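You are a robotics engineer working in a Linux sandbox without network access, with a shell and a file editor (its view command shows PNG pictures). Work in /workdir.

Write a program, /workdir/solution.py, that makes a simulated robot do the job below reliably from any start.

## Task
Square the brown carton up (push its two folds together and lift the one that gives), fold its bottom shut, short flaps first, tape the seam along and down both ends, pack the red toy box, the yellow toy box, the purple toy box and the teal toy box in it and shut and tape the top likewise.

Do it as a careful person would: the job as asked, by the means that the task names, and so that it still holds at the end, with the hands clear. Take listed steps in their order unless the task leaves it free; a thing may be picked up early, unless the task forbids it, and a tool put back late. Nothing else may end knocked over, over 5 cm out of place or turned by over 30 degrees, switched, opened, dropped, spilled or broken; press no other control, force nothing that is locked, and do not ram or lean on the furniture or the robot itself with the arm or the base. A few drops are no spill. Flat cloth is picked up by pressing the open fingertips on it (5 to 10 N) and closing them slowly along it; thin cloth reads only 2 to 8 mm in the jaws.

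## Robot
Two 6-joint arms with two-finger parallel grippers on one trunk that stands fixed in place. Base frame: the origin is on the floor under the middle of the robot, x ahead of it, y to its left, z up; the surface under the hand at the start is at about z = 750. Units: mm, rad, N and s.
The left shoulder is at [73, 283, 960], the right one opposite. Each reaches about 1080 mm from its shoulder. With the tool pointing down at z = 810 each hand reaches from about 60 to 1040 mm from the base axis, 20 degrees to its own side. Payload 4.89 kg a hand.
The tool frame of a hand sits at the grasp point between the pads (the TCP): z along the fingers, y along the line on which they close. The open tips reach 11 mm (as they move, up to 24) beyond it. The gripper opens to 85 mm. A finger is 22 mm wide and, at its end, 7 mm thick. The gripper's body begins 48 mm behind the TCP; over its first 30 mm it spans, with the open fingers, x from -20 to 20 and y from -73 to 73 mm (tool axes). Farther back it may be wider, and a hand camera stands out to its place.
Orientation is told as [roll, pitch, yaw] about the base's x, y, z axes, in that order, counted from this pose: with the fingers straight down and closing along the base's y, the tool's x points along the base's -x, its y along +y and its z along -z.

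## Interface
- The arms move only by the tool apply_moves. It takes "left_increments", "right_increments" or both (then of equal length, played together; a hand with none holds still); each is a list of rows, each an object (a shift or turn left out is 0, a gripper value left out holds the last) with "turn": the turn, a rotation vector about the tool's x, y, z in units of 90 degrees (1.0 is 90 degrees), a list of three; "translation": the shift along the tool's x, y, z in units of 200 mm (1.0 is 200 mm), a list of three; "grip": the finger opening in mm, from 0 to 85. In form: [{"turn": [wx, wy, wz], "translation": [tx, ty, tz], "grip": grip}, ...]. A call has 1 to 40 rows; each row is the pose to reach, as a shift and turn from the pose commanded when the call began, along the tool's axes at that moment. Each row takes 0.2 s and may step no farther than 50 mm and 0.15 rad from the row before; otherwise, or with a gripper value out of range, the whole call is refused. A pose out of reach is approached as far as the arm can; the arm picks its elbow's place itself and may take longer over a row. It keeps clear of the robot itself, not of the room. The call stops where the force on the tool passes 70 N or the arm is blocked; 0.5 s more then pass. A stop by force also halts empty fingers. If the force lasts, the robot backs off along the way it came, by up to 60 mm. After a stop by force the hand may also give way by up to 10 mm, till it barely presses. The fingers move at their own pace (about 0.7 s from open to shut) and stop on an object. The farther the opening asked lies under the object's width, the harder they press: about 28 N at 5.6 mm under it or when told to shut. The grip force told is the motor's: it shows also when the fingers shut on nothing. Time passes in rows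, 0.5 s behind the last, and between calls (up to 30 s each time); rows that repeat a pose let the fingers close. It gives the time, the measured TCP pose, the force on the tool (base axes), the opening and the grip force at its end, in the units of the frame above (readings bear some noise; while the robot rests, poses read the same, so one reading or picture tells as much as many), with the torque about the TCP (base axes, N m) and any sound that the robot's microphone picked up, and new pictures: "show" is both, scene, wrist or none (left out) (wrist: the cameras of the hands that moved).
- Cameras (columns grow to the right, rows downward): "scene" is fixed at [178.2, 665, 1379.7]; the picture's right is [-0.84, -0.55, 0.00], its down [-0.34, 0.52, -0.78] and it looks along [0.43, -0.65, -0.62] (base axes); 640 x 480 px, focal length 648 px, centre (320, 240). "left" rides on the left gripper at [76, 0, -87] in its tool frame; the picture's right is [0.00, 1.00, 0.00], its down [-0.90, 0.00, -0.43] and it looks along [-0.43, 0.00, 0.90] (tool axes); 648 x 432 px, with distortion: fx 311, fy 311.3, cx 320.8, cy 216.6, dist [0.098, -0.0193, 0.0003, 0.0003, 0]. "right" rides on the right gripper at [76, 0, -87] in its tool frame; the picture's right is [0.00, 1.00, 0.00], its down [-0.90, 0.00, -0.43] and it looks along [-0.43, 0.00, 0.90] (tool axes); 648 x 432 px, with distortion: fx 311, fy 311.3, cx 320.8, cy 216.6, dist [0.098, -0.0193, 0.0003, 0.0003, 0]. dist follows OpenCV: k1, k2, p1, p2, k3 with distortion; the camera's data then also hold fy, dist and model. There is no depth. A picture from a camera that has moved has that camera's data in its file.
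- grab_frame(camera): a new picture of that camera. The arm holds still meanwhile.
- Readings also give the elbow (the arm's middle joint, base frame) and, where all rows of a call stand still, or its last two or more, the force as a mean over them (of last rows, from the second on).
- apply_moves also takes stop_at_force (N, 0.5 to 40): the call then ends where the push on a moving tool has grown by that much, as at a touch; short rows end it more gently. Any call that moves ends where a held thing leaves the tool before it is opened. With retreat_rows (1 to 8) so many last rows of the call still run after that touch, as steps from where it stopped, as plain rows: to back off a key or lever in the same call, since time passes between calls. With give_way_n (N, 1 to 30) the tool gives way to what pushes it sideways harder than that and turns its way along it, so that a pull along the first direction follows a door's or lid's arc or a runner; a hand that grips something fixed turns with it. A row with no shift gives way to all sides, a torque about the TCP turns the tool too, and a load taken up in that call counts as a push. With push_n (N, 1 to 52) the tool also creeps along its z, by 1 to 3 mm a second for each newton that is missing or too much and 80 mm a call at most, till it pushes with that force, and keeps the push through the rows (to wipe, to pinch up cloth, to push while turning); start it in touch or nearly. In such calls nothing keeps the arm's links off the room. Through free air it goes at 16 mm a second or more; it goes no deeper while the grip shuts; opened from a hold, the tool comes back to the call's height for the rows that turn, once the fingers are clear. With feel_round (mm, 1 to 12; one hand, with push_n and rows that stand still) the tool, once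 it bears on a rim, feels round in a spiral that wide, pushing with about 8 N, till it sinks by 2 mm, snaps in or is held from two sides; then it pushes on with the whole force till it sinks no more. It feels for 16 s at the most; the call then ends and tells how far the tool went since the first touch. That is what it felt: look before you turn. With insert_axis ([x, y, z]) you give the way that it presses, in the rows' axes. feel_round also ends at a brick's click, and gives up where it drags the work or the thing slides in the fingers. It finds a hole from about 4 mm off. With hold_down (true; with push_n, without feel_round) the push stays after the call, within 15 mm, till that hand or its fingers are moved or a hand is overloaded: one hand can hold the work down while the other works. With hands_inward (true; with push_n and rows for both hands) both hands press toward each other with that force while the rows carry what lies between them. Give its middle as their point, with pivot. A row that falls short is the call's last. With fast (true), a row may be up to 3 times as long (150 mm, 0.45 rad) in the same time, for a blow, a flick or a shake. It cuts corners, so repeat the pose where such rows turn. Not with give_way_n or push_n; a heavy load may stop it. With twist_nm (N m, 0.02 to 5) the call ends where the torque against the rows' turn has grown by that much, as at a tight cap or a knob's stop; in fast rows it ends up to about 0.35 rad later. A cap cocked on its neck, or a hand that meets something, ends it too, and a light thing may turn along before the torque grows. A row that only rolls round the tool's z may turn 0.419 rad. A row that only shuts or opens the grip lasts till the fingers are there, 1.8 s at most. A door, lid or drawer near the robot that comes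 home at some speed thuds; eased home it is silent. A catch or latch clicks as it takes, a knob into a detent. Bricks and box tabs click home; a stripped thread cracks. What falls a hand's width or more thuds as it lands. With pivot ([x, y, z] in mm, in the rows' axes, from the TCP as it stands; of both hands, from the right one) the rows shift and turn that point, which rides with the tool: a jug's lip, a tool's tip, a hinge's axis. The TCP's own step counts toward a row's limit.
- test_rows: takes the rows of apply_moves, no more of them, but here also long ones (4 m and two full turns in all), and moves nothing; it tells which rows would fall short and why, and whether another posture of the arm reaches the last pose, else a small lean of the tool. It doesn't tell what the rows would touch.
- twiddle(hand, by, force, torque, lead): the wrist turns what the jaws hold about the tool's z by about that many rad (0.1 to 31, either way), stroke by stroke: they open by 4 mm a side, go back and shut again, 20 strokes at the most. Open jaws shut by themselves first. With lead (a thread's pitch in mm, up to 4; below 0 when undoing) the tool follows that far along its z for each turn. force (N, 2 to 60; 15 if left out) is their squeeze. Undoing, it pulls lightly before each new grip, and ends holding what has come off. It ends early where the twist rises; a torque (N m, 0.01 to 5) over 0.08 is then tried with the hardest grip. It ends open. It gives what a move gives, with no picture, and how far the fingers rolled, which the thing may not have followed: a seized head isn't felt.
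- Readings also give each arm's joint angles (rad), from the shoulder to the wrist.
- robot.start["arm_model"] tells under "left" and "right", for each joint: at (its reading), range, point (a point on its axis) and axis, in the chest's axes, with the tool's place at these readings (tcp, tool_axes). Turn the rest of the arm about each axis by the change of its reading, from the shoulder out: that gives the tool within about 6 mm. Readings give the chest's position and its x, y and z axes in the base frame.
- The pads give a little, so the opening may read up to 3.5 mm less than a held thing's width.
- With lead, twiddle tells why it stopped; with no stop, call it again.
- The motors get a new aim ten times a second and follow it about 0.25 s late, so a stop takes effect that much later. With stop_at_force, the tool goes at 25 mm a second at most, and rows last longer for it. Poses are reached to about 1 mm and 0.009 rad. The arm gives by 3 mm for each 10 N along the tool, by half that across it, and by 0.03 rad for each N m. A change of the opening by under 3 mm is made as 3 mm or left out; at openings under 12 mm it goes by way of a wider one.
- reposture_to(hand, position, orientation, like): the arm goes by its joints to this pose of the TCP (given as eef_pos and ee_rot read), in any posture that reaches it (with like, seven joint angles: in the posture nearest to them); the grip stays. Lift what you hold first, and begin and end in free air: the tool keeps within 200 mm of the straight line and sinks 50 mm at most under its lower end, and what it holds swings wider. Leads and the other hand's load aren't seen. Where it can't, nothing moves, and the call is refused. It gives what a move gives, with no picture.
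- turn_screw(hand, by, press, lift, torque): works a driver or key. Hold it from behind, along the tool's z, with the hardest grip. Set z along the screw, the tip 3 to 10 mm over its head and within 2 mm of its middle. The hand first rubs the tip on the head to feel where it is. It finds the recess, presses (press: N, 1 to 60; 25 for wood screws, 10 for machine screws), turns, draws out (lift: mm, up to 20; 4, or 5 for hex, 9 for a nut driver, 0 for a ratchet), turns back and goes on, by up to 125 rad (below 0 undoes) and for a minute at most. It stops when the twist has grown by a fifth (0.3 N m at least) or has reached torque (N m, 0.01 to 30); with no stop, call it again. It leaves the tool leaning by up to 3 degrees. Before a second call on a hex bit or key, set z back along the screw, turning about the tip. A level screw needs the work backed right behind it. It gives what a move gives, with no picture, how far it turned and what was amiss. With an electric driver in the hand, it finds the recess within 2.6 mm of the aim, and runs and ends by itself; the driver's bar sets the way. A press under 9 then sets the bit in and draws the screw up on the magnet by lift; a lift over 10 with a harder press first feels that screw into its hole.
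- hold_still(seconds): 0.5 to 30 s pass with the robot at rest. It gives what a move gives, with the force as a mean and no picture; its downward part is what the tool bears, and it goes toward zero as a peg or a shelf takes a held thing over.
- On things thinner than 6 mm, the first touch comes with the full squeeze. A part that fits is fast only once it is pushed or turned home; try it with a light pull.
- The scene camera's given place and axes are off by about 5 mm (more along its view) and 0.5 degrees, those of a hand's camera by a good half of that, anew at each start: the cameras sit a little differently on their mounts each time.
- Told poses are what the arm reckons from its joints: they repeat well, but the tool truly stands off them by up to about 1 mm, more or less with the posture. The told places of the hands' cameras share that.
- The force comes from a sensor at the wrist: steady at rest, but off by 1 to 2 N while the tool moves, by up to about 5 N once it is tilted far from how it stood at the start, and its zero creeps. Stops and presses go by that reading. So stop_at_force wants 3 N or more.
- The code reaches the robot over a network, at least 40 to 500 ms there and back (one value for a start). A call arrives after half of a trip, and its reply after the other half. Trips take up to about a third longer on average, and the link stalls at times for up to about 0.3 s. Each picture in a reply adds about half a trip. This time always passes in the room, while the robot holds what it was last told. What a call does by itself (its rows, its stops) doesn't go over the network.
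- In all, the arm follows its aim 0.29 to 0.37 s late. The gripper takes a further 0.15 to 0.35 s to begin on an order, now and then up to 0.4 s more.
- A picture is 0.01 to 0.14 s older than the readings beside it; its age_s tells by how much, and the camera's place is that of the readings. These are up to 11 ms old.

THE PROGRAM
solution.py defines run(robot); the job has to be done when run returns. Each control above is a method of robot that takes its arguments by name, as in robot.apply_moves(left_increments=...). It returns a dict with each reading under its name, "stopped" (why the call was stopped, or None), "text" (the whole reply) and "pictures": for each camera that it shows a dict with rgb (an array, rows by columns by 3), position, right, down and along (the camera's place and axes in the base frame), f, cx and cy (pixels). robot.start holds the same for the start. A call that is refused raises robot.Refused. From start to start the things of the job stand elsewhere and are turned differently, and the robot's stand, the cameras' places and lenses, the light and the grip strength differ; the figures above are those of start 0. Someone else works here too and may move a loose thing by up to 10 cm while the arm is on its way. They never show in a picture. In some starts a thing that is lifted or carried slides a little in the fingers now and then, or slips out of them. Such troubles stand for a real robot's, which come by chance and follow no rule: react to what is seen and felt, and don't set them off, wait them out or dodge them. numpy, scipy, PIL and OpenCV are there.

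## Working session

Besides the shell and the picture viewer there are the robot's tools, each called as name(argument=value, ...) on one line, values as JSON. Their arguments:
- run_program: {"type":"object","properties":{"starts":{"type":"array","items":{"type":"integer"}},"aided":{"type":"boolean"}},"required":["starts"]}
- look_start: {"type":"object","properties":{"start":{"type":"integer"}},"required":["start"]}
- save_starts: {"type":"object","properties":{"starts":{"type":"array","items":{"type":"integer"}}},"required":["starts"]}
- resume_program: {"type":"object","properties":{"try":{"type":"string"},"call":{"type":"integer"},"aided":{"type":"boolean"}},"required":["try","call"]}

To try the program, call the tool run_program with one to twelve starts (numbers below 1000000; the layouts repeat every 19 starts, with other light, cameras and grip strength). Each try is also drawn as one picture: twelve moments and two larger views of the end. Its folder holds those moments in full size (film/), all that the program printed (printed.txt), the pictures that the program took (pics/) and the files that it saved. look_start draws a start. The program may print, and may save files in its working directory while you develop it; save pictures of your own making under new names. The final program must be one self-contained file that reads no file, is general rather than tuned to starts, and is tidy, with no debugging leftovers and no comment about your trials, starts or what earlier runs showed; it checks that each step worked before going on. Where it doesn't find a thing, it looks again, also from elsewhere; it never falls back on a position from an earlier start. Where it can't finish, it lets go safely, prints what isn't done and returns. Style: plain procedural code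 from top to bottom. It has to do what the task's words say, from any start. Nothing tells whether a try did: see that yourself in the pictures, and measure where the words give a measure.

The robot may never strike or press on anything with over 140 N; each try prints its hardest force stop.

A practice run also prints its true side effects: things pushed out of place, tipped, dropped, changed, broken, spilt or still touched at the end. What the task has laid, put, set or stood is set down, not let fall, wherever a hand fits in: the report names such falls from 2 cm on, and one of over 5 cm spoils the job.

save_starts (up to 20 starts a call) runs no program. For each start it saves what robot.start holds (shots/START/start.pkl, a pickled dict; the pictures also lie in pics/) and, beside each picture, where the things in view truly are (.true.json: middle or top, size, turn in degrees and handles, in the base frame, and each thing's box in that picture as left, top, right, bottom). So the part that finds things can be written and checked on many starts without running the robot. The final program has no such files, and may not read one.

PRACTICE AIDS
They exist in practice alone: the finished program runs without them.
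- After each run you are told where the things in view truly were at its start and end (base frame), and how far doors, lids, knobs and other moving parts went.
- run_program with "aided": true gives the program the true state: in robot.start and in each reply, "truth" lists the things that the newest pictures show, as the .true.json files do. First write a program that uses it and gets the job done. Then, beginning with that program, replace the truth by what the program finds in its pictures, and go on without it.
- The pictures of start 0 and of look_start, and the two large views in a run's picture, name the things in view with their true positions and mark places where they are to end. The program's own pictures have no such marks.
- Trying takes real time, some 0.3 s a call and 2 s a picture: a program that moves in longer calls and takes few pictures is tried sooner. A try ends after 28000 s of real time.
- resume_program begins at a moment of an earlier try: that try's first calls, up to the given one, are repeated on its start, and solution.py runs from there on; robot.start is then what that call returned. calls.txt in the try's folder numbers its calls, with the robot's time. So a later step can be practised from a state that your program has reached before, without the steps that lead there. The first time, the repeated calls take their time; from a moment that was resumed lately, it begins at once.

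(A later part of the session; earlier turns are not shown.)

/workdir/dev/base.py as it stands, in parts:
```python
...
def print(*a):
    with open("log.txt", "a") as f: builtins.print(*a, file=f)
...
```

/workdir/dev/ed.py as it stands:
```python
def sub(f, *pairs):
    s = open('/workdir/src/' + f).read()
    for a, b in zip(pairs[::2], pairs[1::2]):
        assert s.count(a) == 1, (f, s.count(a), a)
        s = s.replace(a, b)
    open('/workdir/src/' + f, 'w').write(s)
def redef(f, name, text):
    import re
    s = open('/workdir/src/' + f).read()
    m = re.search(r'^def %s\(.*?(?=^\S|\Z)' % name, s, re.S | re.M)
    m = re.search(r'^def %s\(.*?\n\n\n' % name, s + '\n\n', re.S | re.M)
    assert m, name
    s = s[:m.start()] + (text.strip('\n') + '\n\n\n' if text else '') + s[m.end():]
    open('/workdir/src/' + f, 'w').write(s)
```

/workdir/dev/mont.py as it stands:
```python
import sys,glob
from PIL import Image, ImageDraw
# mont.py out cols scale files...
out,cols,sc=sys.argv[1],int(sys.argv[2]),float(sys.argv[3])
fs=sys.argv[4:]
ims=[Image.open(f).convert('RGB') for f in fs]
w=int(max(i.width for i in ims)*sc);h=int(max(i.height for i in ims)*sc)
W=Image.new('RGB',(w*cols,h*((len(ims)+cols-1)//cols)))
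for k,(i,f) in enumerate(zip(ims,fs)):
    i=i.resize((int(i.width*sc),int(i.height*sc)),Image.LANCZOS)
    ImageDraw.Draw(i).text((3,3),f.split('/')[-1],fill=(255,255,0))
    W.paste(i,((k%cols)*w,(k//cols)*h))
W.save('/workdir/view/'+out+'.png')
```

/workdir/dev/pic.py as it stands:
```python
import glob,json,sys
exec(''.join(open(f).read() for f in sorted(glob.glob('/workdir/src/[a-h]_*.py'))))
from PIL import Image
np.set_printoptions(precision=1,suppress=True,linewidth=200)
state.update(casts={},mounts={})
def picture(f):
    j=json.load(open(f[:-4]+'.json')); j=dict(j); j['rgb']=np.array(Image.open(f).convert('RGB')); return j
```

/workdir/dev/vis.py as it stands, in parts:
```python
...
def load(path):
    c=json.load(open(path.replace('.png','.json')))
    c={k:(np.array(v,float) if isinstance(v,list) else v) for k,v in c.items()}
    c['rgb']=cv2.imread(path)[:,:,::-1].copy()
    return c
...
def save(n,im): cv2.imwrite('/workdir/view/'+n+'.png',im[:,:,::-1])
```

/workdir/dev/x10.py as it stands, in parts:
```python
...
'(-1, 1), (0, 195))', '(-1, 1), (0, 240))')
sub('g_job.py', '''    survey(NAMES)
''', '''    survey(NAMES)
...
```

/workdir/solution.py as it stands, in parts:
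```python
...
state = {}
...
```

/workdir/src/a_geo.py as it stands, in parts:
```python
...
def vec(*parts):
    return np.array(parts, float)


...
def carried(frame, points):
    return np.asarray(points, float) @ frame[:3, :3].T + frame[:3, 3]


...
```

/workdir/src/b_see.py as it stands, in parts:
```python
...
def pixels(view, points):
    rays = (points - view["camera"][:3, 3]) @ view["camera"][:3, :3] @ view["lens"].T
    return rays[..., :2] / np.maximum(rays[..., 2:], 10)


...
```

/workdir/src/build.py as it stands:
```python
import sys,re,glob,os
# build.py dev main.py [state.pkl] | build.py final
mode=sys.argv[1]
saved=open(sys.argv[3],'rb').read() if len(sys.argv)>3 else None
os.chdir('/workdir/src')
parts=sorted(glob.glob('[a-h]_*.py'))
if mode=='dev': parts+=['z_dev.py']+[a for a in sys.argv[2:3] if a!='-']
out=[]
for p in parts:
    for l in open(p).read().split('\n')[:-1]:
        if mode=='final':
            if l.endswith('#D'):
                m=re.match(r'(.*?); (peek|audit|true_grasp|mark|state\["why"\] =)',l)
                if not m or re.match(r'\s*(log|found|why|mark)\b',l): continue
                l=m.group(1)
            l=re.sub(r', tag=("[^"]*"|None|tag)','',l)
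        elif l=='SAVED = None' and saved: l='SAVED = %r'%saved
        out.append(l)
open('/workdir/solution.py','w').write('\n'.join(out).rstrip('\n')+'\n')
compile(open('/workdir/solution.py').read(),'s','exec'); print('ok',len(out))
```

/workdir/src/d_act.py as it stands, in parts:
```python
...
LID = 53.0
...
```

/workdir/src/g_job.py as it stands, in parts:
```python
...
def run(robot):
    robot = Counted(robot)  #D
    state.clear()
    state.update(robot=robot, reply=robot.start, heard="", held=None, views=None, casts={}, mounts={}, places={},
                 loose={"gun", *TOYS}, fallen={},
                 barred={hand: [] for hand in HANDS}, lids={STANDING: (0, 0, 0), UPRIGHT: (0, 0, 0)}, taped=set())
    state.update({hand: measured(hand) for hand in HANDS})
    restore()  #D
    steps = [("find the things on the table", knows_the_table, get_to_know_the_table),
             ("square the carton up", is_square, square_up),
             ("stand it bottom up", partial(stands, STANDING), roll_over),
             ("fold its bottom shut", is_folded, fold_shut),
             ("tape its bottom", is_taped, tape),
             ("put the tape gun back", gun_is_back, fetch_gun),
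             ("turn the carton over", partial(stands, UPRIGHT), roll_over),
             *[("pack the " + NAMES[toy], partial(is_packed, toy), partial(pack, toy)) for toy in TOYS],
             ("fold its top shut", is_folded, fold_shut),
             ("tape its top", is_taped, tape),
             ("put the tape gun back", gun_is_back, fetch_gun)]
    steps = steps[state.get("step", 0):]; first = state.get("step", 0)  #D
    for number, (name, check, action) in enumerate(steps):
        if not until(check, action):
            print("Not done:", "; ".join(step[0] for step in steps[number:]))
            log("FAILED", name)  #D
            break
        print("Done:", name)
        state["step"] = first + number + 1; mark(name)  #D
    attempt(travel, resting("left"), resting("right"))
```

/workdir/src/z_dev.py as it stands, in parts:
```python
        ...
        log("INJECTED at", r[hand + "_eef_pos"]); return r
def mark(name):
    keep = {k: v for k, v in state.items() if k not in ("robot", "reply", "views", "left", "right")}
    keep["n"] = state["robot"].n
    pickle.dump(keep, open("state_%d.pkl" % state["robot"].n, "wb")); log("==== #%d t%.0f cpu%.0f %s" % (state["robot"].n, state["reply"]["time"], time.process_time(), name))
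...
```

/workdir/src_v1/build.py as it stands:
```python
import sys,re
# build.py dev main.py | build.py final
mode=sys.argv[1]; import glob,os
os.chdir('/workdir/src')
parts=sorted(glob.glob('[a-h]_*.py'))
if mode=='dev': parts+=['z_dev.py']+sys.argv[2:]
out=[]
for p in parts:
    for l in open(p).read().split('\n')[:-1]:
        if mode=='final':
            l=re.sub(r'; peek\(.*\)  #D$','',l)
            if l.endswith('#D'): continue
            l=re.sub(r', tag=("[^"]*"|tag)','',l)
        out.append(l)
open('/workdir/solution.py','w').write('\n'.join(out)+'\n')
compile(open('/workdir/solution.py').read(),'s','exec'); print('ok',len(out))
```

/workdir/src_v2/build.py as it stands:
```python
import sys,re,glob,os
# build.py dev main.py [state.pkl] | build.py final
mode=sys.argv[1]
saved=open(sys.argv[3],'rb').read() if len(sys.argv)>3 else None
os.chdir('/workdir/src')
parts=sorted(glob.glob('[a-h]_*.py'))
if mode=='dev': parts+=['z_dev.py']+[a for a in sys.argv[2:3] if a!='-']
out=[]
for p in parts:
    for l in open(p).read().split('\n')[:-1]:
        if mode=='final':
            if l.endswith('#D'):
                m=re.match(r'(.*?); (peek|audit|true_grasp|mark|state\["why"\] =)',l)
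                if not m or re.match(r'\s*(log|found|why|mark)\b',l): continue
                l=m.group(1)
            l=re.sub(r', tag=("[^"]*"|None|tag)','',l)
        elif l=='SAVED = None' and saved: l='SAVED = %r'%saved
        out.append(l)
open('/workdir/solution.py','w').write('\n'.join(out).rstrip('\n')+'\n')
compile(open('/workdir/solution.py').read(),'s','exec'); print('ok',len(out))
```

```bash
cd /workdir/dev; cat > x12.py <<'E'
from ed import *
sub('g_job.py', 'state["step"] = first + number + 1; mark(name)  #D', 'mark(name, first + number + 1)  #D')
sub('z_dev.py', 'def mark(name):\n', 'def mark(name, step=None):\n    if step: state["step"] = step\n')
E
python3 x12.py
cat > lint.py <<'E'
import symtable,builtins,ast,re,sys
src=open('/workdir/solution.py').read()
top=symtable.symtable(src,'s','exec')
defined={s.get_name() for s in top.get_symbols() if s.is_assigned() or s.is_imported()}|set(dir(builtins))
used=set()
def walk(t):
    for s in t.get_symbols():
        n=s.get_name()
        if s.is_referenced() and (s.is_global()): 
            used.add(n)
            if n not in defined: print('undefined',n,'in',t.get_name())
        if t.get_type()=='function' and s.is_local() and not s.is_referenced() and n[0] not in '_.' and not any(n in [x.get_name() for x in c.get_symbols() if x.is_free()] for c in t.get_children()): print('unused local',n,'in',t.get_name())
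    for c in t.get_children(): walk(c)
walk(top)
print('unused globals',[s.get_name() for s in top.get_symbols() if s.get_name() not in used and not s.is_referenced()])
print('long',[i+1 for i,l in enumerate(src.split('\n')) if len(l)>140])
E
cd ../src; python3 build.py final; python3 ../dev/lint.py; grep -n 'state\["[a-z ]*"\]' -o -h ../solution.py | cut -d: -f2 | sort | uniq -c | tr '\n' ' '
```

```text
ok 1648
unused local leg in rows_through
unused local i in rows_through
unused local grip in move_hand
unused local box in move_at
unused local frame in move_both
unused local poses in room_with
unused local height in route_to
unused local upright in route_to
unused local height in travel
unused local more in travel
unused local upright in travel
unused local bow in travel
unused local middle in disc
unused local radius in disc
unused local x in drum
unused local y in drum
unused local radius in drum
unused local axes in turned
unused local along in carton_shape
unused local half in carton_shape
unused local ring in tube_shape
unused local count in patches
unused local middles in patches
unused local height in find
unused local yaws in find
unused local middle in find
unused local view in toward_roll
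unused local ys in best_of
unused local blur in best_of
unused local both in room_at
unused local height in on_flat
unused local start in drag_flat
unused local half in clamp
unused local turn in clamp
unused local above in fold_long_flap
unused local step in fold_flaps
unused local tool in hand_room
unused local spot in lifting_way
unused local checks in best_hold
unused local place in tip_over
unused local side in tip_over
unused local without in obstacles
unused local box in room
unused local frame in genexpr
unused local point in look_down
unused local sides in look_down
unused local tilt in look_down
unused local other in look_down
unused local tilt in calibrate
unused local point in calibrate
unused local colour in check_in_place
unused local forms in check_in_place
unused local view in check_in_place
unused local box in carton_sights
unused local out in carton_sights
unused local at in shows_tape
unused local sights in find_carton
unused local yaws in find_carton
unused local height in find_carton
unused local shape in find_carton
unused globals ['run']
long [475, 1162]
      7 state["angle"]       2 state["barred"]      34 state["box"]       3 state["casts"]       3 state["centre"]       4 state["fallen"]       3 state["free force"]       5 state["heard"]      15 state["held"]       2 state["left"]       5 state["lids"]       4 state["loose"]       2 state["mounts"]      23 state["places"]       4 state["reply"]       4 state["robot"]       3 state["table"]       4 state["taped"]       7 state["views"] 
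```

```bash
cd /workdir/src; sed -i '/unused local/d' ../dev/lint.py; python3 build.py dev -
```

```text
ok 1784
```

run_program(starts=[14,15,17,18,5,12,9], aided=true)

```text
start 14: the program ran to its end; ended at 1474 s after 685 calls; force stops 0; side effects: none; picture: runs/073_start14/film.png
truly, at the start (base frame, mm): brown carton middle [537.0, -260.0, 752.0], turned -90.0 degrees; red toy box middle [452.0, -73.0, 770.0], turned -14.0 degrees; brown carton inside top [492.0, -260.0, 828.0], turned -90.0 degrees; yellow toy box middle [466.0, 83.0, 770.0], turned 56.0 degrees; purple toy box middle [697.0, -98.0, 770.0], turned -178.0 degrees; teal toy box middle [618.0, 134.0, 770.0], turned 141.0 degrees; brown carton back wall middle [537.0, -410.0, 761.0], turned to 178.0 degrees (shut 90.0, open 0.0); brown carton left wall middle [537.0, -225.0, 758.0], turned to 2.0 degrees (shut 90.0, open 0.0); brown carton back bottom flap middle [448.0, -410.0, 761.0], turned to 0.0 degrees (shut 90.0, open 0.0); brown carton front bottom flap middle [448.0, -260.0, 752.0], turned to 0.0 degrees (shut 90.0, open 0.0); brown carton left bottom flap middle [452.0, -225.0, 758.0], turned to 0.0 degrees (shut 90.0, open 0.0); brown carton right wall middle [537.0, -445.0, 754.0], turned to 2.0 degrees (shut 90.0, open 0.0); brown carton back top flap middle [626.0, -410.0, 761.0], turned to 0.0 degrees (shut 90.0, open 0.0); brown carton front top flap middle [626.0, -260.0, 752.0], turned to 0.0 degrees (shut 90.0, open 0.0); brown carton left top flap middle [622.0, -225.0, 758.0], turned to 0.0 degrees (shut 90.0, open 0.0); brown carton right bottom flap middle [452.0, -445.0, 754.0], turned to -0.0 degrees (shut 90.0, open 0.0)
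truly, at the end (base frame, mm): brown carton middle [606.0, -377.0, 802.0], turned -121.0 degrees; brown carton right top flap middle [503.0, -400.0, 849.0], turned to 89.7 degrees (shut 90.0, open 0.0); brown carton right wall middle [483.0, -433.0, 802.0], turned to 90.3 degrees (shut 90.0, open 0.0); brown carton back top flap middle [507.0, -317.0, 853.0], turned to 90.0 degrees (shut 90.0, open 0.0); brown carton front top flap middle [573.0, -357.0, 853.0], turned to 90.0 degrees (shut 90.0, open 0.0)
truly, parts that move: brown carton back wall turns from 90 (shut) to 0 (open) degrees: 178 at the start, 45 to 178 on the way, 89.7 at the end; brown carton left wall turns from 90 (shut) to 0 (open) degrees: 2 at the start, 2 to 135 on the way, 90.3 at the end; brown carton back bottom flap turns from 90 (shut) to 0 (open) degrees: 0 at the start, -0.1 to 90.3 on the way, 90 at the end; brown carton front bottom flap turns from 90 (shut) to 0 (open) degrees: 0 at the start, 0 to 90.3 on the way, 90 at the end; brown carton left bottom flap turns from 90 (shut) to 0 (open) degrees: 0 at the start, 0 to 90.7 on the way, 89.7 at the end; brown carton right wall turns from 90 (shut) to 0 (open) degrees: 2 at the start, 2 to 135 on the way, 90.3 at the end; brown carton back top flap turns from 90 (shut) to 0 (open) degrees: 0 at the start, 0 to 90.3 on the way, 90 at the end; brown carton front top flap turns from 90 (shut) to 0 (open) degrees: 0 at the start, -0.4 to 90.3 on the way, 90 at the end
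Done: find the things on the table
Done: square the carton up
Done: stand it bottom up
Done: fold its bottom shut
Done: tape its bottom
Done: put the tape gun back
Done: turn the carton over
Done: pack the red toy box
Done: pack the yellow toy box
Done: pack the purple toy box
Done: pack the teal toy box
Done: fold its top shut
Done: tape its top
Done: put the tape gun back

start 15: the program ran to its end; ended at 1521 s after 662 calls; force stops 0; side effects: none; picture: runs/073_start15/film.png
truly, at the start (base frame, mm): brown carton middle [497.0, -259.0, 752.0], turned -55.0 degrees; red toy box middle [469.0, 94.0, 770.0], turned -107.0 degrees; brown carton inside top [460.0, -285.0, 828.0], turned -55.0 degrees; yellow toy box middle [451.0, -46.0, 770.0], turned -155.0 degrees; purple toy box middle [642.0, -26.0, 770.0], turned -106.0 degrees; teal toy box middle [595.0, 115.0, 770.0], turned 86.0 degrees; brown carton left wall middle [477.0, -231.0, 758.0], turned to 2.0 degrees (shut 90.0, open 0.0); brown carton back wall middle [582.0, -383.0, 761.0], turned to 178.0 degrees (shut 90.0, open 0.0); brown carton left top flap middle [547.0, -182.0, 758.0], turned to 0.0 degrees (shut 90.0, open 0.0); brown carton front top flap middle [570.0, -209.0, 752.0], turned to 0.0 degrees (shut 90.0, open 0.0); brown carton left bottom flap middle [407.0, -279.0, 758.0], turned to 0.0 degrees (shut 90.0, open 0.0); brown carton front bottom flap middle [424.0, -310.0, 752.0], turned to 0.0 degrees (shut 90.0, open 0.0); brown carton back top flap middle [655.0, -332.0, 761.0], turned to 0.0 degrees (shut 90.0, open 0.0); brown carton back bottom flap middle [509.0, -433.0, 761.0], turned to 0.0 degrees (shut 90.0, open 0.0); brown carton right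 bottom flap middle [532.0, -460.0, 754.0], turned to -0.0 degrees (shut 90.0, open 0.0); leaflet middle [863.0, -187.0, 883.0], turned -92.0 degrees
truly, at the end (base frame, mm): brown carton middle [601.0, -370.0, 802.0], turned -131.0 degrees; brown carton right top flap middle [496.0, -376.0, 849.0], turned to 89.7 degrees (shut 90.0, open 0.0); brown carton right wall middle [470.0, -404.0, 802.0], turned to 90.2 degrees (shut 90.0, open 0.0); red tape gun middle [531.0, -616.0, 779.0], turned 10.0 degrees; brown carton front top flap middle [573.0, -345.0, 853.0], turned to 90.0 degrees (shut 90.0, open 0.0); brown carton back top flap middle [515.0, -294.0, 853.0], turned to 90.0 degrees (shut 90.0, open 0.0)
truly, parts that move: brown carton left wall turns from 90 (shut) to 0 (open) degrees: 2 at the start, 2 to 135 on the way, 90.2 at the end; brown carton back wall turns from 90 (shut) to 0 (open) degrees: 178 at the start, 45 to 178 on the way, 89.8 at the end; brown carton left top flap turns from 90 (shut) to 0 (open) degrees: 0 at the start, 0 to 90.9 on the way, 89.7 at the end; brown carton front top flap turns from 90 (shut) to 0 (open) degrees: 0 at the start, 0 to 90.3 on the way, 90 at the end; brown carton left bottom flap turns from 90 (shut) to 0 (open) degrees: 0 at the start, 0 to 91.7 on the way, 89.7 at the end; brown carton front bottom flap turns from 90 (shut) to 0 (open) degrees: 0 at the start, 0 to 90.3 on the way, 90 at the end; brown carton back top flap turns from 90 (shut) to 0 (open) degrees: 0 at the start, 0 to 90.3 on the way, 90 at the end; brown carton back bottom flap turns from 90 (shut) to 0 (open) degrees: 0 at the start, 0 to 90.3 on the way, 90 at the end
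Done: find the things on the table
Done: square the carton up
Done: stand it bottom up
Done: fold its bottom shut
Done: tape its bottom
Done: put the tape gun back
Done: turn the carton over
Done: pack the red toy box
Done: pack the yellow toy box
Done: pack the purple toy box
Done: pack the teal toy box
Done: fold its top shut
Done: tape its top
Done: put the tape gun back

start 17: the program ran to its end; ended at 2563 s after 1192 calls; force stops 0; side effects: none; picture: runs/073_start17/film.png
truly, at the start (base frame, mm): brown carton middle [503.0, -231.0, 752.0], turned -96.0 degrees; red toy box middle [506.0, -50.0, 770.0], turned 77.0 degrees; brown carton inside top [458.0, -226.0, 828.0], turned -96.0 degrees; yellow toy box middle [446.0, 60.0, 770.0], turned 70.0 degrees; purple toy box middle [580.0, 76.0, 770.0], turned 98.0 degrees; teal toy box middle [665.0, 220.0, 770.0], turned -146.0 degrees; brown carton back top flap middle [576.0, -389.0, 761.0], turned to 0.0 degrees (shut 90.0, open 0.0); brown carton back wall middle [487.0, -380.0, 761.0], turned to 178.0 degrees (shut 90.0, open 0.0); brown carton front top flap middle [591.0, -240.0, 752.0], turned to 0.0 degrees (shut 90.0, open 0.0); brown carton left top flap middle [591.0, -205.0, 758.0], turned to 0.0 degrees (shut 90.0, open 0.0); brown carton left wall middle [506.0, -196.0, 758.0], turned to 2.0 degrees (shut 90.0, open 0.0); brown carton right wall middle [484.0, -415.0, 754.0], turned to 2.0 degrees (shut 90.0, open 0.0); brown carton back bottom flap middle [399.0, -371.0, 761.0], turned to 0.0 degrees (shut 90.0, open 0.0); brown carton front bottom flap middle [414.0, -222.0, 752.0], turned to 0.0 degrees (shut 90.0, open 0.0); brown carton left bottom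 flap middle [422.0, -187.0, 758.0], turned to 0.0 degrees (shut 90.0, open 0.0); brown carton right bottom flap middle [399.0, -406.0, 754.0], turned to -0.0 degrees (shut 90.0, open 0.0)
truly, at the end (base frame, mm): brown carton middle [580.0, -297.0, 802.0], turned -130.0 degrees; brown carton right top flap middle [474.0, -303.0, 849.0], turned to 89.7 degrees (shut 90.0, open 0.0); brown carton right wall middle [449.0, -332.0, 802.0], turned to 90.4 degrees (shut 90.0, open 0.0); red tape gun middle [587.0, -617.0, 779.0], turned 10.0 degrees
truly, parts that move: brown carton back top flap turns from 90 (shut) to 0 (open) degrees: 0 at the start, -0.3 to 90.3 on the way, 90 at the end; brown carton back wall turns from 90 (shut) to 0 (open) degrees: 178 at the start, 45 to 178 on the way, 89.6 at the end; brown carton front top flap turns from 90 (shut) to 0 (open) degrees: 0 at the start, -0.2 to 90.2 on the way, 90 at the end; brown carton left top flap turns from 90 (shut) to 0 (open) degrees: 0 at the start, 0 to 90 on the way, 89.7 at the end; brown carton left wall turns from 90 (shut) to 0 (open) degrees: 2 at the start, 2 to 135 on the way, 90.4 at the end; brown carton right wall turns from 90 (shut) to 0 (open) degrees: 2 at the start, 2 to 135 on the way, 90.4 at the end; brown carton back bottom flap turns from 90 (shut) to 0 (open) degrees: 0 at the start, 0 to 90.3 on the way, 90 at the end; brown carton front bottom flap turns from 90 (shut) to 0 (open) degrees: 0 at the start, 0 to 90.3 on the way, 89.9 at the end
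Done: find the things on the table
Done: square the carton up
Done: stand it bottom up
Done: fold its bottom shut
Done: tape its bottom
Done: put the tape gun back
Done: turn the carton over
Done: pack the red toy box
Done: pack the yellow toy box
Done: pack the purple toy box
Done: pack the teal toy box
Done: fold its top shut
Not done: tape its top; put the tape gun back

start 18: the program ran to its end; ended at 228 s after 117 calls; force stops 0; side effects: none; picture: runs/073_start18/film.png
truly, at the start (base frame, mm): brown carton middle [446.0, -108.0, 752.0], turned -101.0 degrees; red toy box middle [481.0, 73.0, 770.0], turned -25.0 degrees; brown carton inside top [402.0, -99.0, 828.0], turned -101.0 degrees; yellow toy box middle [333.0, 246.0, 770.0], turned 55.0 degrees; purple toy box middle [636.0, 169.0, 770.0], turned 30.0 degrees; teal toy box middle [519.0, 245.0, 770.0], turned -30.0 degrees; brown carton back top flap middle [504.0, -272.0, 761.0], turned to 0.0 degrees (shut 90.0, open 0.0); leaflet middle [771.0, -185.0, 883.0], turned -90.0 degrees; brown carton front top flap middle [533.0, -125.0, 752.0], turned to 0.0 degrees (shut 90.0, open 0.0); brown carton right top flap middle [494.0, -306.0, 754.0], turned to -0.0 degrees (shut 90.0, open 0.0); brown carton left top flap middle [536.0, -89.0, 758.0], turned to 0.0 degrees (shut 90.0, open 0.0); brown carton back wall middle [417.0, -255.0, 761.0], turned to 178.0 degrees (shut 90.0, open 0.0); brown carton right wall middle [410.0, -289.0, 754.0], turned to 2.0 degrees (shut 90.0, open 0.0); brown carton left wall middle [453.0, -73.0, 758.0], turned to 2.0 degrees (shut 90.0, open 0.0); brown carton back bottom flap middle [330.0, -238.0, 761.0], turned to 0.0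 degrees (shut 90.0, open 0.0); brown carton right bottom flap middle [327.0, -273.0, 754.0], turned to -0.0 degrees (shut 90.0, open 0.0)
truly, at the end (base frame, mm): brown carton middle [446.0, -108.0, 752.0], turned -101.0 degrees; red toy box middle [480.0, 73.0, 770.0], turned -25.0 degrees; brown carton inside top [402.0, -99.0, 828.0], turned -101.0 degrees; red tape gun middle [466.0, -521.0, 779.0], turned 10.0 degrees
truly, parts that move: brown carton back top flap turns from 90 (shut) to 0 (open) degrees: 0 at the start, 0 to 0 on the way, 0 at the end; brown carton front top flap turns from 90 (shut) to 0 (open) degrees: 0 at the start, 0 to 0 on the way, 0 at the end; brown carton right top flap turns from 90 (shut) to 0 (open) degrees: -0 at the start, -0 to -0 on the way, -0 at the end; brown carton left top flap turns from 90 (shut) to 0 (open) degrees: 0 at the start, 0 to 0 on the way, 0 at the end; brown carton back wall turns from 90 (shut) to 0 (open) degrees: 178 at the start, 178 to 178 on the way, 178 at the end; brown carton right wall turns from 90 (shut) to 0 (open) degrees: 2 at the start, 2 to 2 on the way, 2 at the end; brown carton left wall turns from 90 (shut) to 0 (open) degrees: 2 at the start, 2 to 2 on the way, 2 at the end; brown carton back bottom flap turns from 90 (shut) to 0 (open) degrees: 0 at the start, 0 to 0 on the way, 0 at the end
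Done: find the things on the table
Trouble: an arm met something
Trouble: an arm met something
Trouble: an arm met something
Trouble: an arm met something
Trouble: an arm met something
Trouble: an arm met something
Not done: square the carton up; stand it bottom up; fold its bottom shut; tape its bottom; put the tape gun back; turn the carton over; pack the red toy box; pack the yellow toy box; pack the purple toy box; pack the teal toy box; fold its top shut; tape its top; put the tape gun back

start 5: the program ran to its end; ended at 1437 s after 669 calls; force stops 0; side effects: none; picture: runs/073_start5/film.png
truly, at the start (base frame, mm): brown carton middle [444.0, -149.0, 752.0], turned -71.0 degrees; red toy box middle [330.0, 66.0, 770.0], turned -94.0 degrees; brown carton inside top [401.0, -163.0, 828.0], turned -71.0 degrees; yellow toy box middle [444.0, 250.0, 770.0], turned 33.0 degrees; purple toy box middle [617.0, 23.0, 770.0], turned -65.0 degrees; teal toy box middle [486.0, 86.0, 770.0], turned 90.0 degrees; brown carton back top flap middle [576.0, -263.0, 761.0], turned to 0.0 degrees (shut 90.0, open 0.0); leaflet middle [738.0, -251.0, 883.0], turned -89.0 degrees; brown carton front top flap middle [528.0, -121.0, 752.0], turned to 0.0 degrees (shut 90.0, open 0.0); brown carton left top flap middle [513.0, -89.0, 758.0], turned to 0.0 degrees (shut 90.0, open 0.0); brown carton back wall middle [491.0, -291.0, 761.0], turned to 178.0 degrees (shut 90.0, open 0.0); brown carton left wall middle [432.0, -116.0, 758.0], turned to 2.0 degrees (shut 90.0, open 0.0); brown carton back bottom flap middle [407.0, -320.0, 761.0], turned to 0.0 degrees (shut 90.0, open 0.0); brown carton front bottom flap middle [359.0, -177.0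, 752.0], turned to 0.0 degrees (shut 90.0, open 0.0); brown carton left bottom flap middle [352.0, -143.0, 758.0], turned to 0.0 degrees (shut 90.0, open 0.0)
truly, at the end (base frame, mm): brown carton middle [538.0, -260.0, 802.0], turned -121.0 degrees; red tape gun middle [430.0, -567.0, 779.0], turned 9.0 degrees; brown carton right top flap middle [433.0, -285.0, 849.0], turned to 89.7 degrees (shut 90.0, open 0.0); brown carton right wall middle [414.0, -317.0, 802.0], turned to 89.5 degrees (shut 90.0, open 0.0)
truly, parts that move: brown carton back top flap turns from 90 (shut) to 0 (open) degrees: 0 at the start, 0 to 90.3 on the way, 90 at the end; brown carton front top flap turns from 90 (shut) to 0 (open) degrees: 0 at the start, 0 to 90.3 on the way, 90 at the end; brown carton left top flap turns from 90 (shut) to 0 (open) degrees: 0 at the start, 0 to 90.7 on the way, 89.7 at the end; brown carton back wall turns from 90 (shut) to 0 (open) degrees: 178 at the start, 45 to 178 on the way, 90.5 at the end; brown carton left wall turns from 90 (shut) to 0 (open) degrees: 2 at the start, 2 to 135 on the way, 89.5 at the end; brown carton back bottom flap turns from 90 (shut) to 0 (open) degrees: 0 at the start, -0.5 to 90.3 on the way, 90 at the end; brown carton front bottom flap turns from 90 (shut) to 0 (open) degrees: 0 at the start, 0 to 90.3 on the way, 90 at the end; brown carton left bottom flap turns from 90 (shut) to 0 (open) degrees: 0 at the start, 0 to 90.5 on the way, 89.7 at the end
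Done: find the things on the table
Done: square the carton up
Done: stand it bottom up
Done: fold its bottom shut
Done: tape its bottom
Done: put the tape gun back
Done: turn the carton over
Done: pack the red toy box
Done: pack the yellow toy box
Done: pack the purple toy box
Done: pack the teal toy box
Done: fold its top shut
Done: tape its top
Done: put the tape gun back

start 12: the program ran to its end; ended at 1315 s after 661 calls; force stops 0; side effects: none; picture: runs/073_start12/film.png
truly, at the start (base frame, mm): brown carton middle [434.0, -29.0, 752.0], turned -69.0 degrees; red toy box middle [601.0, 167.0, 770.0], turned -44.0 degrees; brown carton inside top [392.0, -45.0, 828.0], turned -69.0 degrees; yellow toy box middle [619.0, 32.0, 770.0], turned -136.0 degrees; purple toy box middle [482.0, 322.0, 770.0], turned 144.0 degrees; teal toy box middle [351.0, 270.0, 770.0], turned 75.0 degrees; brown carton back top flap middle [571.0, -138.0, 761.0], turned to 0.0 degrees (shut 90.0, open 0.0); brown carton back wall middle [488.0, -169.0, 761.0], turned to 178.0 degrees (shut 90.0, open 0.0); brown carton front top flap middle [517.0, 3.0, 752.0], turned to 0.0 degrees (shut 90.0, open 0.0); brown carton left top flap middle [501.0, 34.0, 758.0], turned to 0.0 degrees (shut 90.0, open 0.0); brown carton back bottom flap middle [404.0, -201.0, 761.0], turned to 0.0 degrees (shut 90.0, open 0.0); leaflet middle [799.0, -202.0, 883.0], turned -88.0 degrees; brown carton left wall middle [422.0, 4.0, 758.0], turned to 2.0 degrees (shut 90.0, open 0.0); brown carton front bottom flap middle [351.0, -61.0, 752.0], turned to 0.0 degrees (shut 90.0, open 0.0); brown carton left bottom flap middle [342.0, -26.0, 758.0], turned to 0.0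 degrees (shut 90.0, open 0.0)
truly, at the end (base frame, mm): brown carton middle [535.0, -129.0, 802.0], turned -111.0 degrees; red tape gun middle [481.0, -520.0, 779.0], turned 10.0 degrees
truly, parts that move: brown carton back top flap turns from 90 (shut) to 0 (open) degrees: 0 at the start, 0 to 90.3 on the way, 90 at the end; brown carton back wall turns from 90 (shut) to 0 (open) degrees: 178 at the start, 45 to 178 on the way, 89.7 at the end; brown carton front top flap turns from 90 (shut) to 0 (open) degrees: 0 at the start, -0.4 to 90.2 on the way, 90 at the end; brown carton left top flap turns from 90 (shut) to 0 (open) degrees: 0 at the start, 0 to 90.2 on the way, 89.7 at the end; brown carton back bottom flap turns from 90 (shut) to 0 (open) degrees: 0 at the start, 0 to 90.3 on the way, 90 at the end; brown carton left wall turns from 90 (shut) to 0 (open) degrees: 2 at the start, 2 to 135 on the way, 90.3 at the end; brown carton front bottom flap turns from 90 (shut) to 0 (open) degrees: 0 at the start, 0 to 90.3 on the way, 89.9 at the end; brown carton left bottom flap turns from 90 (shut) to 0 (open) degrees: 0 at the start, 0 to 91.7 on the way, 89.7 at the end
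Done: find the things on the table
Done: square the carton up
Done: stand it bottom up
Done: fold its bottom shut
Done: tape its bottom
Done: put the tape gun back
Done: turn the carton over
Done: pack the red toy box
Trouble: the fingers missed the yellow toy box
Done: pack the yellow toy box
Done: pack the purple toy box
Done: pack the teal toy box
Done: fold its top shut
Done: tape its top
Done: put the tape gun back

start 9: the program ran to its end; ended at 1596 s after 681 calls; force stops 0; side effects: none; picture: runs/073_start9/film.png
truly, at the start (base frame, mm): red toy box middle [671.0, 181.0, 770.0], turned 99.0 degrees; brown carton inside top [357.0, -67.0, 828.0], turned -98.0 degrees; yellow toy box middle [377.0, 320.0, 770.0], turned -117.0 degrees; purple toy box middle [495.0, 147.0, 770.0], turned -45.0 degrees; teal toy box middle [602.0, 314.0, 770.0], turned 74.0 degrees; brown carton left top flap middle [490.0, -50.0, 758.0], turned to 0.0 degrees (shut 90.0, open 0.0); brown carton front top flap middle [490.0, -85.0, 752.0], turned to 0.0 degrees (shut 90.0, open 0.0); leaflet middle [773.0, -161.0, 883.0], turned -87.0 degrees; brown carton left wall middle [406.0, -38.0, 758.0], turned to 2.0 degrees (shut 90.0, open 0.0); brown carton back top flap middle [469.0, -233.0, 761.0], turned to 0.0 degrees (shut 90.0, open 0.0); brown carton left bottom flap middle [322.0, -26.0, 758.0], turned to 0.0 degrees (shut 90.0, open 0.0); brown carton back wall middle [381.0, -221.0, 761.0], turned to 178.0 degrees (shut 90.0, open 0.0); brown carton right top flap middle [460.0, -268.0, 754.0], turned to -0.0 degrees (shut 90.0, open 0.0); brown carton front bottom flap middle [314.0, -61.0, 752.0], turned to 0.0 degrees (shut 90.0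, open 0.0); brown carton right wall middle [376.0, -256.0, 754.0], turned to 2.0 degrees (shut 90.0, open 0.0)
truly, at the end (base frame, mm): brown carton middle [525.0, -207.0, 802.0], turned -121.0 degrees; red tape gun middle [476.0, -464.0, 779.0], turned 10.0 degrees
truly, parts that move: brown carton left top flap turns from 90 (shut) to 0 (open) degrees: 0 at the start, 0 to 90.2 on the way, 89.7 at the end; brown carton front top flap turns from 90 (shut) to 0 (open) degrees: 0 at the start, -0.4 to 89.9 on the way, 89.9 at the end; brown carton left wall turns from 90 (shut) to 0 (open) degrees: 2 at the start, 2 to 135 on the way, 89.4 at the end; brown carton back top flap turns from 90 (shut) to 0 (open) degrees: 0 at the start, 0 to 90.3 on the way, 90 at the end; brown carton left bottom flap turns from 90 (shut) to 0 (open) degrees: 0 at the start, 0 to 90.2 on the way, 89.7 at the end; brown carton back wall turns from 90 (shut) to 0 (open) degrees: 178 at the start, 45 to 178 on the way, 90.6 at the end; brown carton right top flap turns from 90 (shut) to 0 (open) degrees: -0 at the start, -0 to 90 on the way, 89.7 at the end; brown carton front bottom flap turns from 90 (shut) to 0 (open) degrees: 0 at the start, 0 to 90.3 on the way, 90 at the end
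Done: find the things on the table
Done: square the carton up
Done: stand it bottom up
Done: fold its bottom shut
Done: tape its bottom
Done: put the tape gun back
Done: turn the carton over
Done: pack the red toy box
Done: pack the yellow toy box
Done: pack the purple toy box
Trouble: the teal toy box has been moved
Done: pack the teal toy box
Done: fold its top shut
Done: tape its top
Done: put the tape gun back
```

```bash
cd /workdir/runs; echo 18; sed -n '/find the things/,$p' 073_start18/log.txt | cut -c1-200 | head -24; echo 17; sed -n '/fold its top shut/,$p' 073_start17/log.txt | grep -n "tape \|TROUBLE\|lid\|grasp" | cut -c1-200 | head -40; grep -h "leaflet 0\|leaflet 1" 073_*/log.txt | grep -v found
```

```text
18
==== #23 t56 cpu4 find the things on the table
#24 t62 look at carton | L 421,17,949 F-0,1,-0 w85 | R 397,-387,950 F-2,1,1 w85
      carton 0 0.96/1009 0.71/536 0.51/243 0.48/180 0.55/237
      audit #26 box err [-3.1  1.1 -6. ] 0.1 bW=178 lW=2 rW=2
      here 0
#27 t68 over folds | L 473,22,826 F-0,-1,1 w0 | R 394,-378,825 F-0,0,-0 w0
      audit #30 box err [-3.1  1.1 -6. ] 0.1 bW=178 lW=2 rW=2
#31 t71 down | L 473,22,813 F1,-0,3 w0 | R 394,-378,801 F0,0,-1 w0 STOP row 5 (left hand): touch; the commanded pose now lies on the row's line, as far along as the tool got
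TROUBLE an arm met something
      peek #34 bW=178 lW=2 rW=2
#35 t74  | R 393,-378,846 F0,1,-1 w0
#36 t76  | L 473,22,858 F0,0,-0 w0
#38 t82  | L 321,581,1119 F0,-1,0 w0 | R 320,-578,1121 F0,0,-0 w0
#39 t88 look at carton | L 420,26,949 F1,0,-1 w85 | R 393,-377,950 F-1,2,0 w85
      carton 0 0.96/1003 0.72/545 0.51/213 0.47/149 0.55/229
      audit #41 box err [-3.1  1.4 -6. ] 0.2 bW=178 lW=2 rW=2
      here 0
#42 t94 over folds | L 472,23,825 F-0,0,1 w0 | R 394,-378,824 F0,0,0 w0
      audit #45 box err [-3.1  1.4 -6. ] 0.2 bW=178 lW=2 rW=2
#46 t98 down | L 472,23,814 F0,0,3 w0 | R 395,-378,802 F0,-0,-0 w0 STOP row 5 (left hand): touch; the commanded pose now lies on the row's line, as far along as the tool got
TROUBLE an arm met something
      peek #49 bW=178 lW=2 rW=2
#50 t100  | R 394,-378,847 F0,-0,-1 w0
#51 t102  | L 472,23,857 F0,-0,-0 w0
17
4:      lid 86 [41.2 42.5]
6:      tape 00011000000001000
21:      grasp 0.72 [38.7 -1.3 -0.4]
100:      lid 90 [89.2 91. ]
102:      tape 11111111111111100
117:      grasp 0.70 [38.9 -2.3 -0.5]
194:      lid 90 [90.7 90.7]
196:      tape 11111111111111101
211:      grasp 0.71 [39. -2.  0.]
289:      lid 90 [90.8 90.8]
291:      tape 11111111111111100
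306:      grasp 0.71 [39.  -1.7 -0.7]
384:      lid 90 [89.4 91. ]
386:      tape 11111111111111100
401:      grasp 0.69 [38.7 -2.1 -0.6]
479:      lid 90 [90.3 90.9]
481:      tape 11111111111111100
496:      grasp 0.69 [37.7 -0.1 -1. ]
574:      lid 90 [90.7 90.7]
576:      tape 11111111111111100
577:FAILED tape its top
      leaflet 0.95 [ 800. -200.  750.] -86 [9. 2.]
      leaflet 0.91 [ 872. -335.  750.] -89 [13.  0.]
      leaflet 0.96 [ 863. -188.  750.] -90 [4. 3.]
      leaflet 0.92 [ 845. -227.  750.] -96 [6. 0.]
      leaflet 0.95 [ 776. -191.  750.] -88 [9. 2.]
      leaflet 0.96 [ 737. -251.  750.] -88 [3. 1.]
      leaflet 0.95 [ 776. -161.  750.] -85 [12.  2.]
```

```bash
cd /workdir/runs; ls 073_start18/pics | sed -n '40,90p' | grep png | tr '\n' ' '; ls 073_start17/*.pkl | tr '\n' ' ' | sed 's/073_start17\///g'; cd ../dev; cat > tp.py <<'E'
from pic import *
import pickle
# tp.py out pkl... : show the tape checks
ims=[]
for f in sys.argv[2:]:
    casts,mounts,(box,lid,views)=pickle.load(open(f,'rb')); row=[]
    for view,out in zip(views,(-X,X)):
        im=cv2.cvtColor(np.dstack([view['hue']%360,view['saturation'],view['value']/1.3]).astype(np.float32),cv2.COLOR_HSV2RGB); im=(im.clip(0,1)*255).astype(np.uint8)
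        c=pixels(view,carried(box,[50*out]))[0].astype(int); x0,y0=max(0,c[0]-130),max(0,c[1]-100)
        im=cv2.resize(im[y0:y0+200,x0:x0+260],None,fx=2,fy=2,interpolation=cv2.INTER_CUBIC)
        for down in (12,24,36):
            spot=112*out+(LID-down)*Z
            at=pixels(view,carried(box,spot+np.outer((-12,12,-42,42),Y)))
            for p in at: cv2.circle(im,tuple(((p-(x0,y0))*2).astype(int)),2,(0,255,255),-1)
            s,v=[cv2.remap(view[k],at.astype(np.float32)[None],None,cv2.INTER_LINEAR)[0] for k in('saturation','value')]
            print(f.split('/')[-1],out[0],down,np.round(s*100),np.round(v*100))
        row.append(cv2.copyMakeBorder(im,0,400-im.shape[0],0,520-im.shape[1],0))
    ims.append(np.hstack(row))
Image.fromarray(np.vstack(ims)).save('/workdir/view/'+sys.argv[1]+'.png')
E
python3 tp.py a $(ls -tr ../runs/073_start17/tape_*.pkl | sort -t_ -k3 -n | sed -n '2p;4p')
```

```text
042_scene.png 043_left.png 044_right.png 052_left.png 053_right.png 056_scene.png 057_left.png 058_right.png 060_scene.png 061_left.png 062_right.png 070_left.png 071_right.png 073_scene.png 074_left.png 075_right.png 077_scene.png 078_left.png 079_right.png 087_left.png 088_right.png 090_scene.png 091_left.png 092_right.png 094_scene.png 095_left.png pack_364.pkl pack_405.pkl pack_444.pkl pack_484.pkl state_136.pkl state_20.pkl state_247.pkl state_250.pkl state_311.pkl state_364.pkl state_405.pkl state_444.pkl state_484.pkl state_536.pkl state_54.pkl state_75.pkl tape_1082.pkl tape_1190.pkl tape_136.pkl tape_247.pkl tape_536.pkl tape_647.pkl tape_755.pkl tape_864.pkl tape_974.pkl tape_247.pkl -1.0 12 [72. 66. 50. 47.] [53. 55. 46. 46.]
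tape_247.pkl -1.0 24 [69. 66. 50. 51.] [56. 57. 50. 48.]
tape_247.pkl -1.0 36 [68. 67. 50. 52.] [58. 58. 50. 51.]
tape_247.pkl 1.0 12 [73. 75. 45. 46.] [67. 68. 61. 66.]
tape_247.pkl 1.0 24 [70. 75. 46. 48.] [68. 68. 61. 66.]
tape_247.pkl 1.0 36 [66. 70. 46. 48.] [68. 70. 62. 68.]
tape_647.pkl -1.0 12 [62. 61. 44. 44.] [56. 58. 47. 56.]
tape_647.pkl -1.0 24 [62. 63. 44. 43.] [56. 56. 50. 55.]
tape_647.pkl -1.0 36 [62. 63. 43. 44.] [56. 57. 49. 53.]
tape_647.pkl 1.0 12 [49. 48. 40. 40.] [67. 69. 57. 61.]
tape_647.pkl 1.0 24 [49. 48. 42. 40.] [68. 70. 58. 61.]
tape_647.pkl 1.0 36 [49. 48. 42. 40.] [68. 70. 59. 61.]
```

View /workdir/view/a.png

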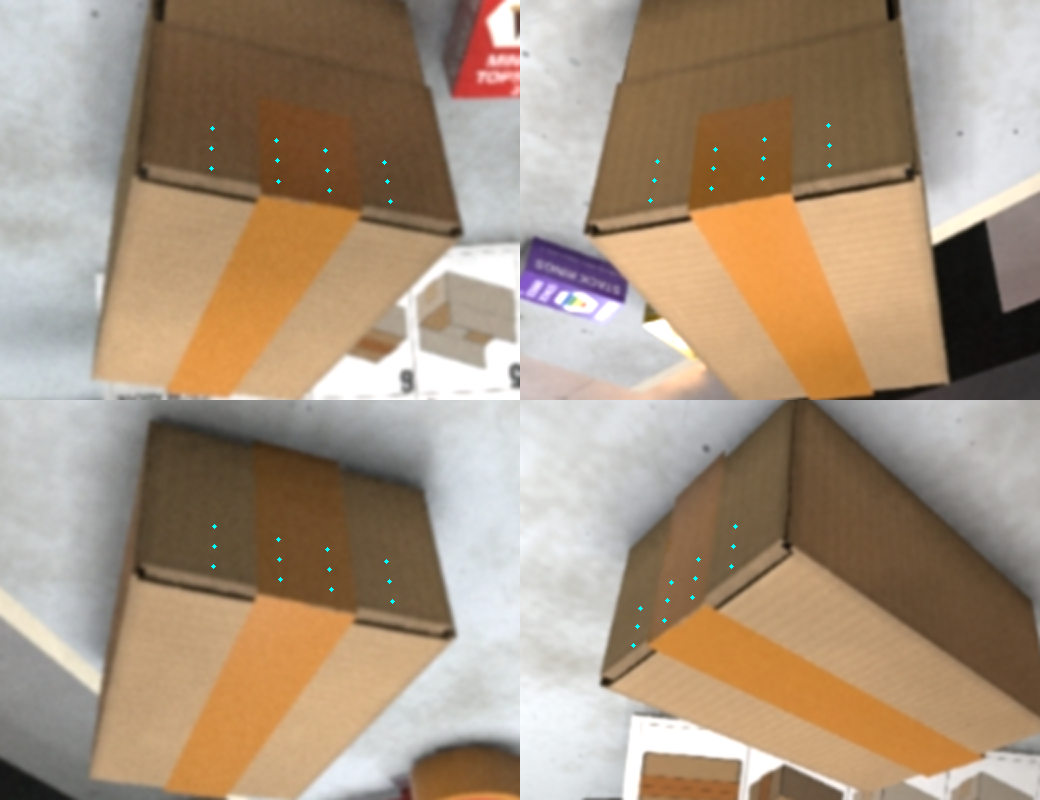

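```bash
cd /workdir/dev; cat > tq.py <<'E'
from pic import *
import pickle
T={'taped':[], 'bare':[]}; S=[]
for f in sorted(glob.glob('/workdir/runs/*/tape_*.pkl')):
    try: casts,mounts,(box,lid,views)=pickle.load(open(f,'rb'))
    except Exception as e: continue
    def m(view,spot):
        at=pixels(view,carried(box,spot+np.outer((-12,12,-42,42),Y)))
        s,v=[cv2.remap(view[k],at.astype(np.float32)[None],None,cv2.INTER_LINEAR)[0] for k in('saturation','value')]
        c=s*v
        return s[:2].min()-s[2:].max(), v[:2].min()/v[2:].max(), c[:2].min()/c[2:].max(), c[:2].mean()/c[2:].mean()
    k='taped' if min(lid)>75 else 'bare'
    for view,out in zip(views,(-X,X)):
        for down in (12,24,36): T[k].append((*m(view,112*out+(LID-down)*Z),down,f.split('runs/')[1]))
    if k=='taped':
        for a in range(-100,101,20):
            r=np.array([m(v,vec(a,0,LID)) for v in views]); S.append((*r.max(0),a,f.split('runs/')[1]))
np.set_printoptions(precision=2)
for k,v in list(T.items())+[('seam',S)]:
    a=np.array([r[:4] for r in v]); print(k,len(a)); print(np.percentile(a,(0,1,5,50,95,99,100),axis=0).T)
    o=sorted(v,key=lambda r:r[2])
    for r in (o[:8] if k!='bare' else o[-8:]): print('   ',np.array(r[:4]),r[4:])
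E
python3 tq.py; cd ..; python3 dev/mont.py a 3 0.65 runs/073_start18/pics/0{27,28,29,3[0-4]}_*.png 2>/dev/null || ls runs/073_start18/pics | grep png | head -24 | tr '\n' ' '
```

```text
000_left.png 000_right.png 000_scene.png 002_scene.png 003_left.png 004_right.png 007_right.png 010_left.png 014_left.png 017_left.png 019_left.png 024_left.png 027_right.png 031_right.png 034_left.png 035_right.png 038_scene.png 039_left.png 040_right.png 042_scene.png 043_left.png 044_right.png 052_left.png 053_right.png Traceback (most recent call last):
  File "/workdir/dev/tq.py", line 14, in <module>
    for down in (12,24,36): T[k].append((*m(view,112*out+(LID-down)*Z),down,f.split('runs/')[1]))
                                          ~^^^^^^^^^^^^^^^^^^^^^^^^^^^
  File "/workdir/dev/tq.py", line 9, in m
    s,v=[cv2.remap(view[k],at.astype(np.float32)[None],None,cv2.INTER_LINEAR)[0] for k in('saturation','value')]
                   ~~~~^^^
KeyError: 'value'
```

```bash
cd /workdir/dev; sed -i "s/^    def m(view,spot):/    if 'value' not in views[0]: continue\n    def m(view,spot):/" tq.py; python3 tq.py; cd ..; python3 dev/mont.py a 3 0.65 runs/073_start18/pics/0{38,39,40,42,43,44}_*.png
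```

```text
taped 270
[[-0.01  0.04  0.07  0.18  0.28  0.32  0.33]
 [ 0.93  0.95  0.99  1.05  1.13  1.15  1.16]
 [ 0.98  1.21  1.33  1.51  1.75  1.85  1.96]
 [ 1.02  1.24  1.38  1.59  1.81  1.9   2.04]]
    [0.   0.98 0.98 1.02] (24, '064_start13/tape_572.pkl')
    [-0.01  1.01  0.99  1.03] (36, '064_start13/tape_572.pkl')
    [-0.    1.03  1.02  1.05] (12, '064_start13/tape_572.pkl')
    [0.11 1.03 1.29 1.43] (36, '065_start4/tape_259.pkl')
    [0.13 1.   1.31 1.54] (12, '065_start4/tape_259.pkl')
    [0.06 1.1  1.31 1.35] (24, '073_start17/tape_974.pkl')
    [0.08 1.1  1.32 1.39] (12, '073_start17/tape_647.pkl')
    [0.08 1.09 1.32 1.4 ] (12, '073_start17/tape_1190.pkl')
bare 288
[[-0.05 -0.04 -0.03 -0.01  0.    0.01  0.02]
 [ 0.83  0.86  0.87  0.96  1.    1.02  1.05]
 [ 0.83  0.85  0.87  0.95  1.01  1.02  1.04]
 [ 0.9   0.93  0.96  1.    1.03  1.06  1.09]]
    [-0.    0.97  1.01  1.02] (24, '065_start3/tape_590.pkl')
    [0.01 0.89 1.01 1.09] (12, '064_start16/tape_496.pkl')
    [-0.01  0.98  1.02  1.05] (24, '065_start3/tape_146.pkl')
    [-0.01  0.98  1.02  1.03] (36, '072_start26/tape_536.pkl')
    [-0.    0.99  1.02  1.03] (36, '073_start15/tape_142.pkl')
    [0.   1.02 1.02 1.03] (24, '072_start11/tape_144.pkl')
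    [0.   1.   1.03 1.05] (36, '064_start16/tape_496.pkl')
    [-0.02  1.02  1.04  1.05] (12, '072_start26/tape_536.pkl')
seam 495
[[0.24 0.27 0.29 0.32 0.37 0.41 0.46]
 [0.95 0.97 0.99 1.03 1.1  1.14 1.47]
 [1.73 1.74 1.78 1.88 2.55 3.19 3.66]
 [1.77 1.82 1.84 1.93 2.71 3.64 4.11]]
    [0.26 1.06 1.73 1.77] (-80, '073_start9/tape_678.pkl')
    [0.3  0.98 1.73 1.84] (-40, '073_start17/tape_864.pkl')
    [0.33 1.   1.74 1.83] (40, '065_start8/tape_257.pkl')
    [0.3  0.98 1.74 1.84] (-40, '073_start17/tape_1190.pkl')
    [0.33 0.99 1.74 1.83] (60, '065_start8/tape_257.pkl')
    [0.3  0.99 1.74 1.84] (-40, '073_start17/tape_1082.pkl')
    [0.31 0.98 1.74 1.86] (-40, '073_start17/tape_755.pkl')
    [0.3  0.99 1.76 1.86] (-40, '073_start17/tape_974.pkl')
```

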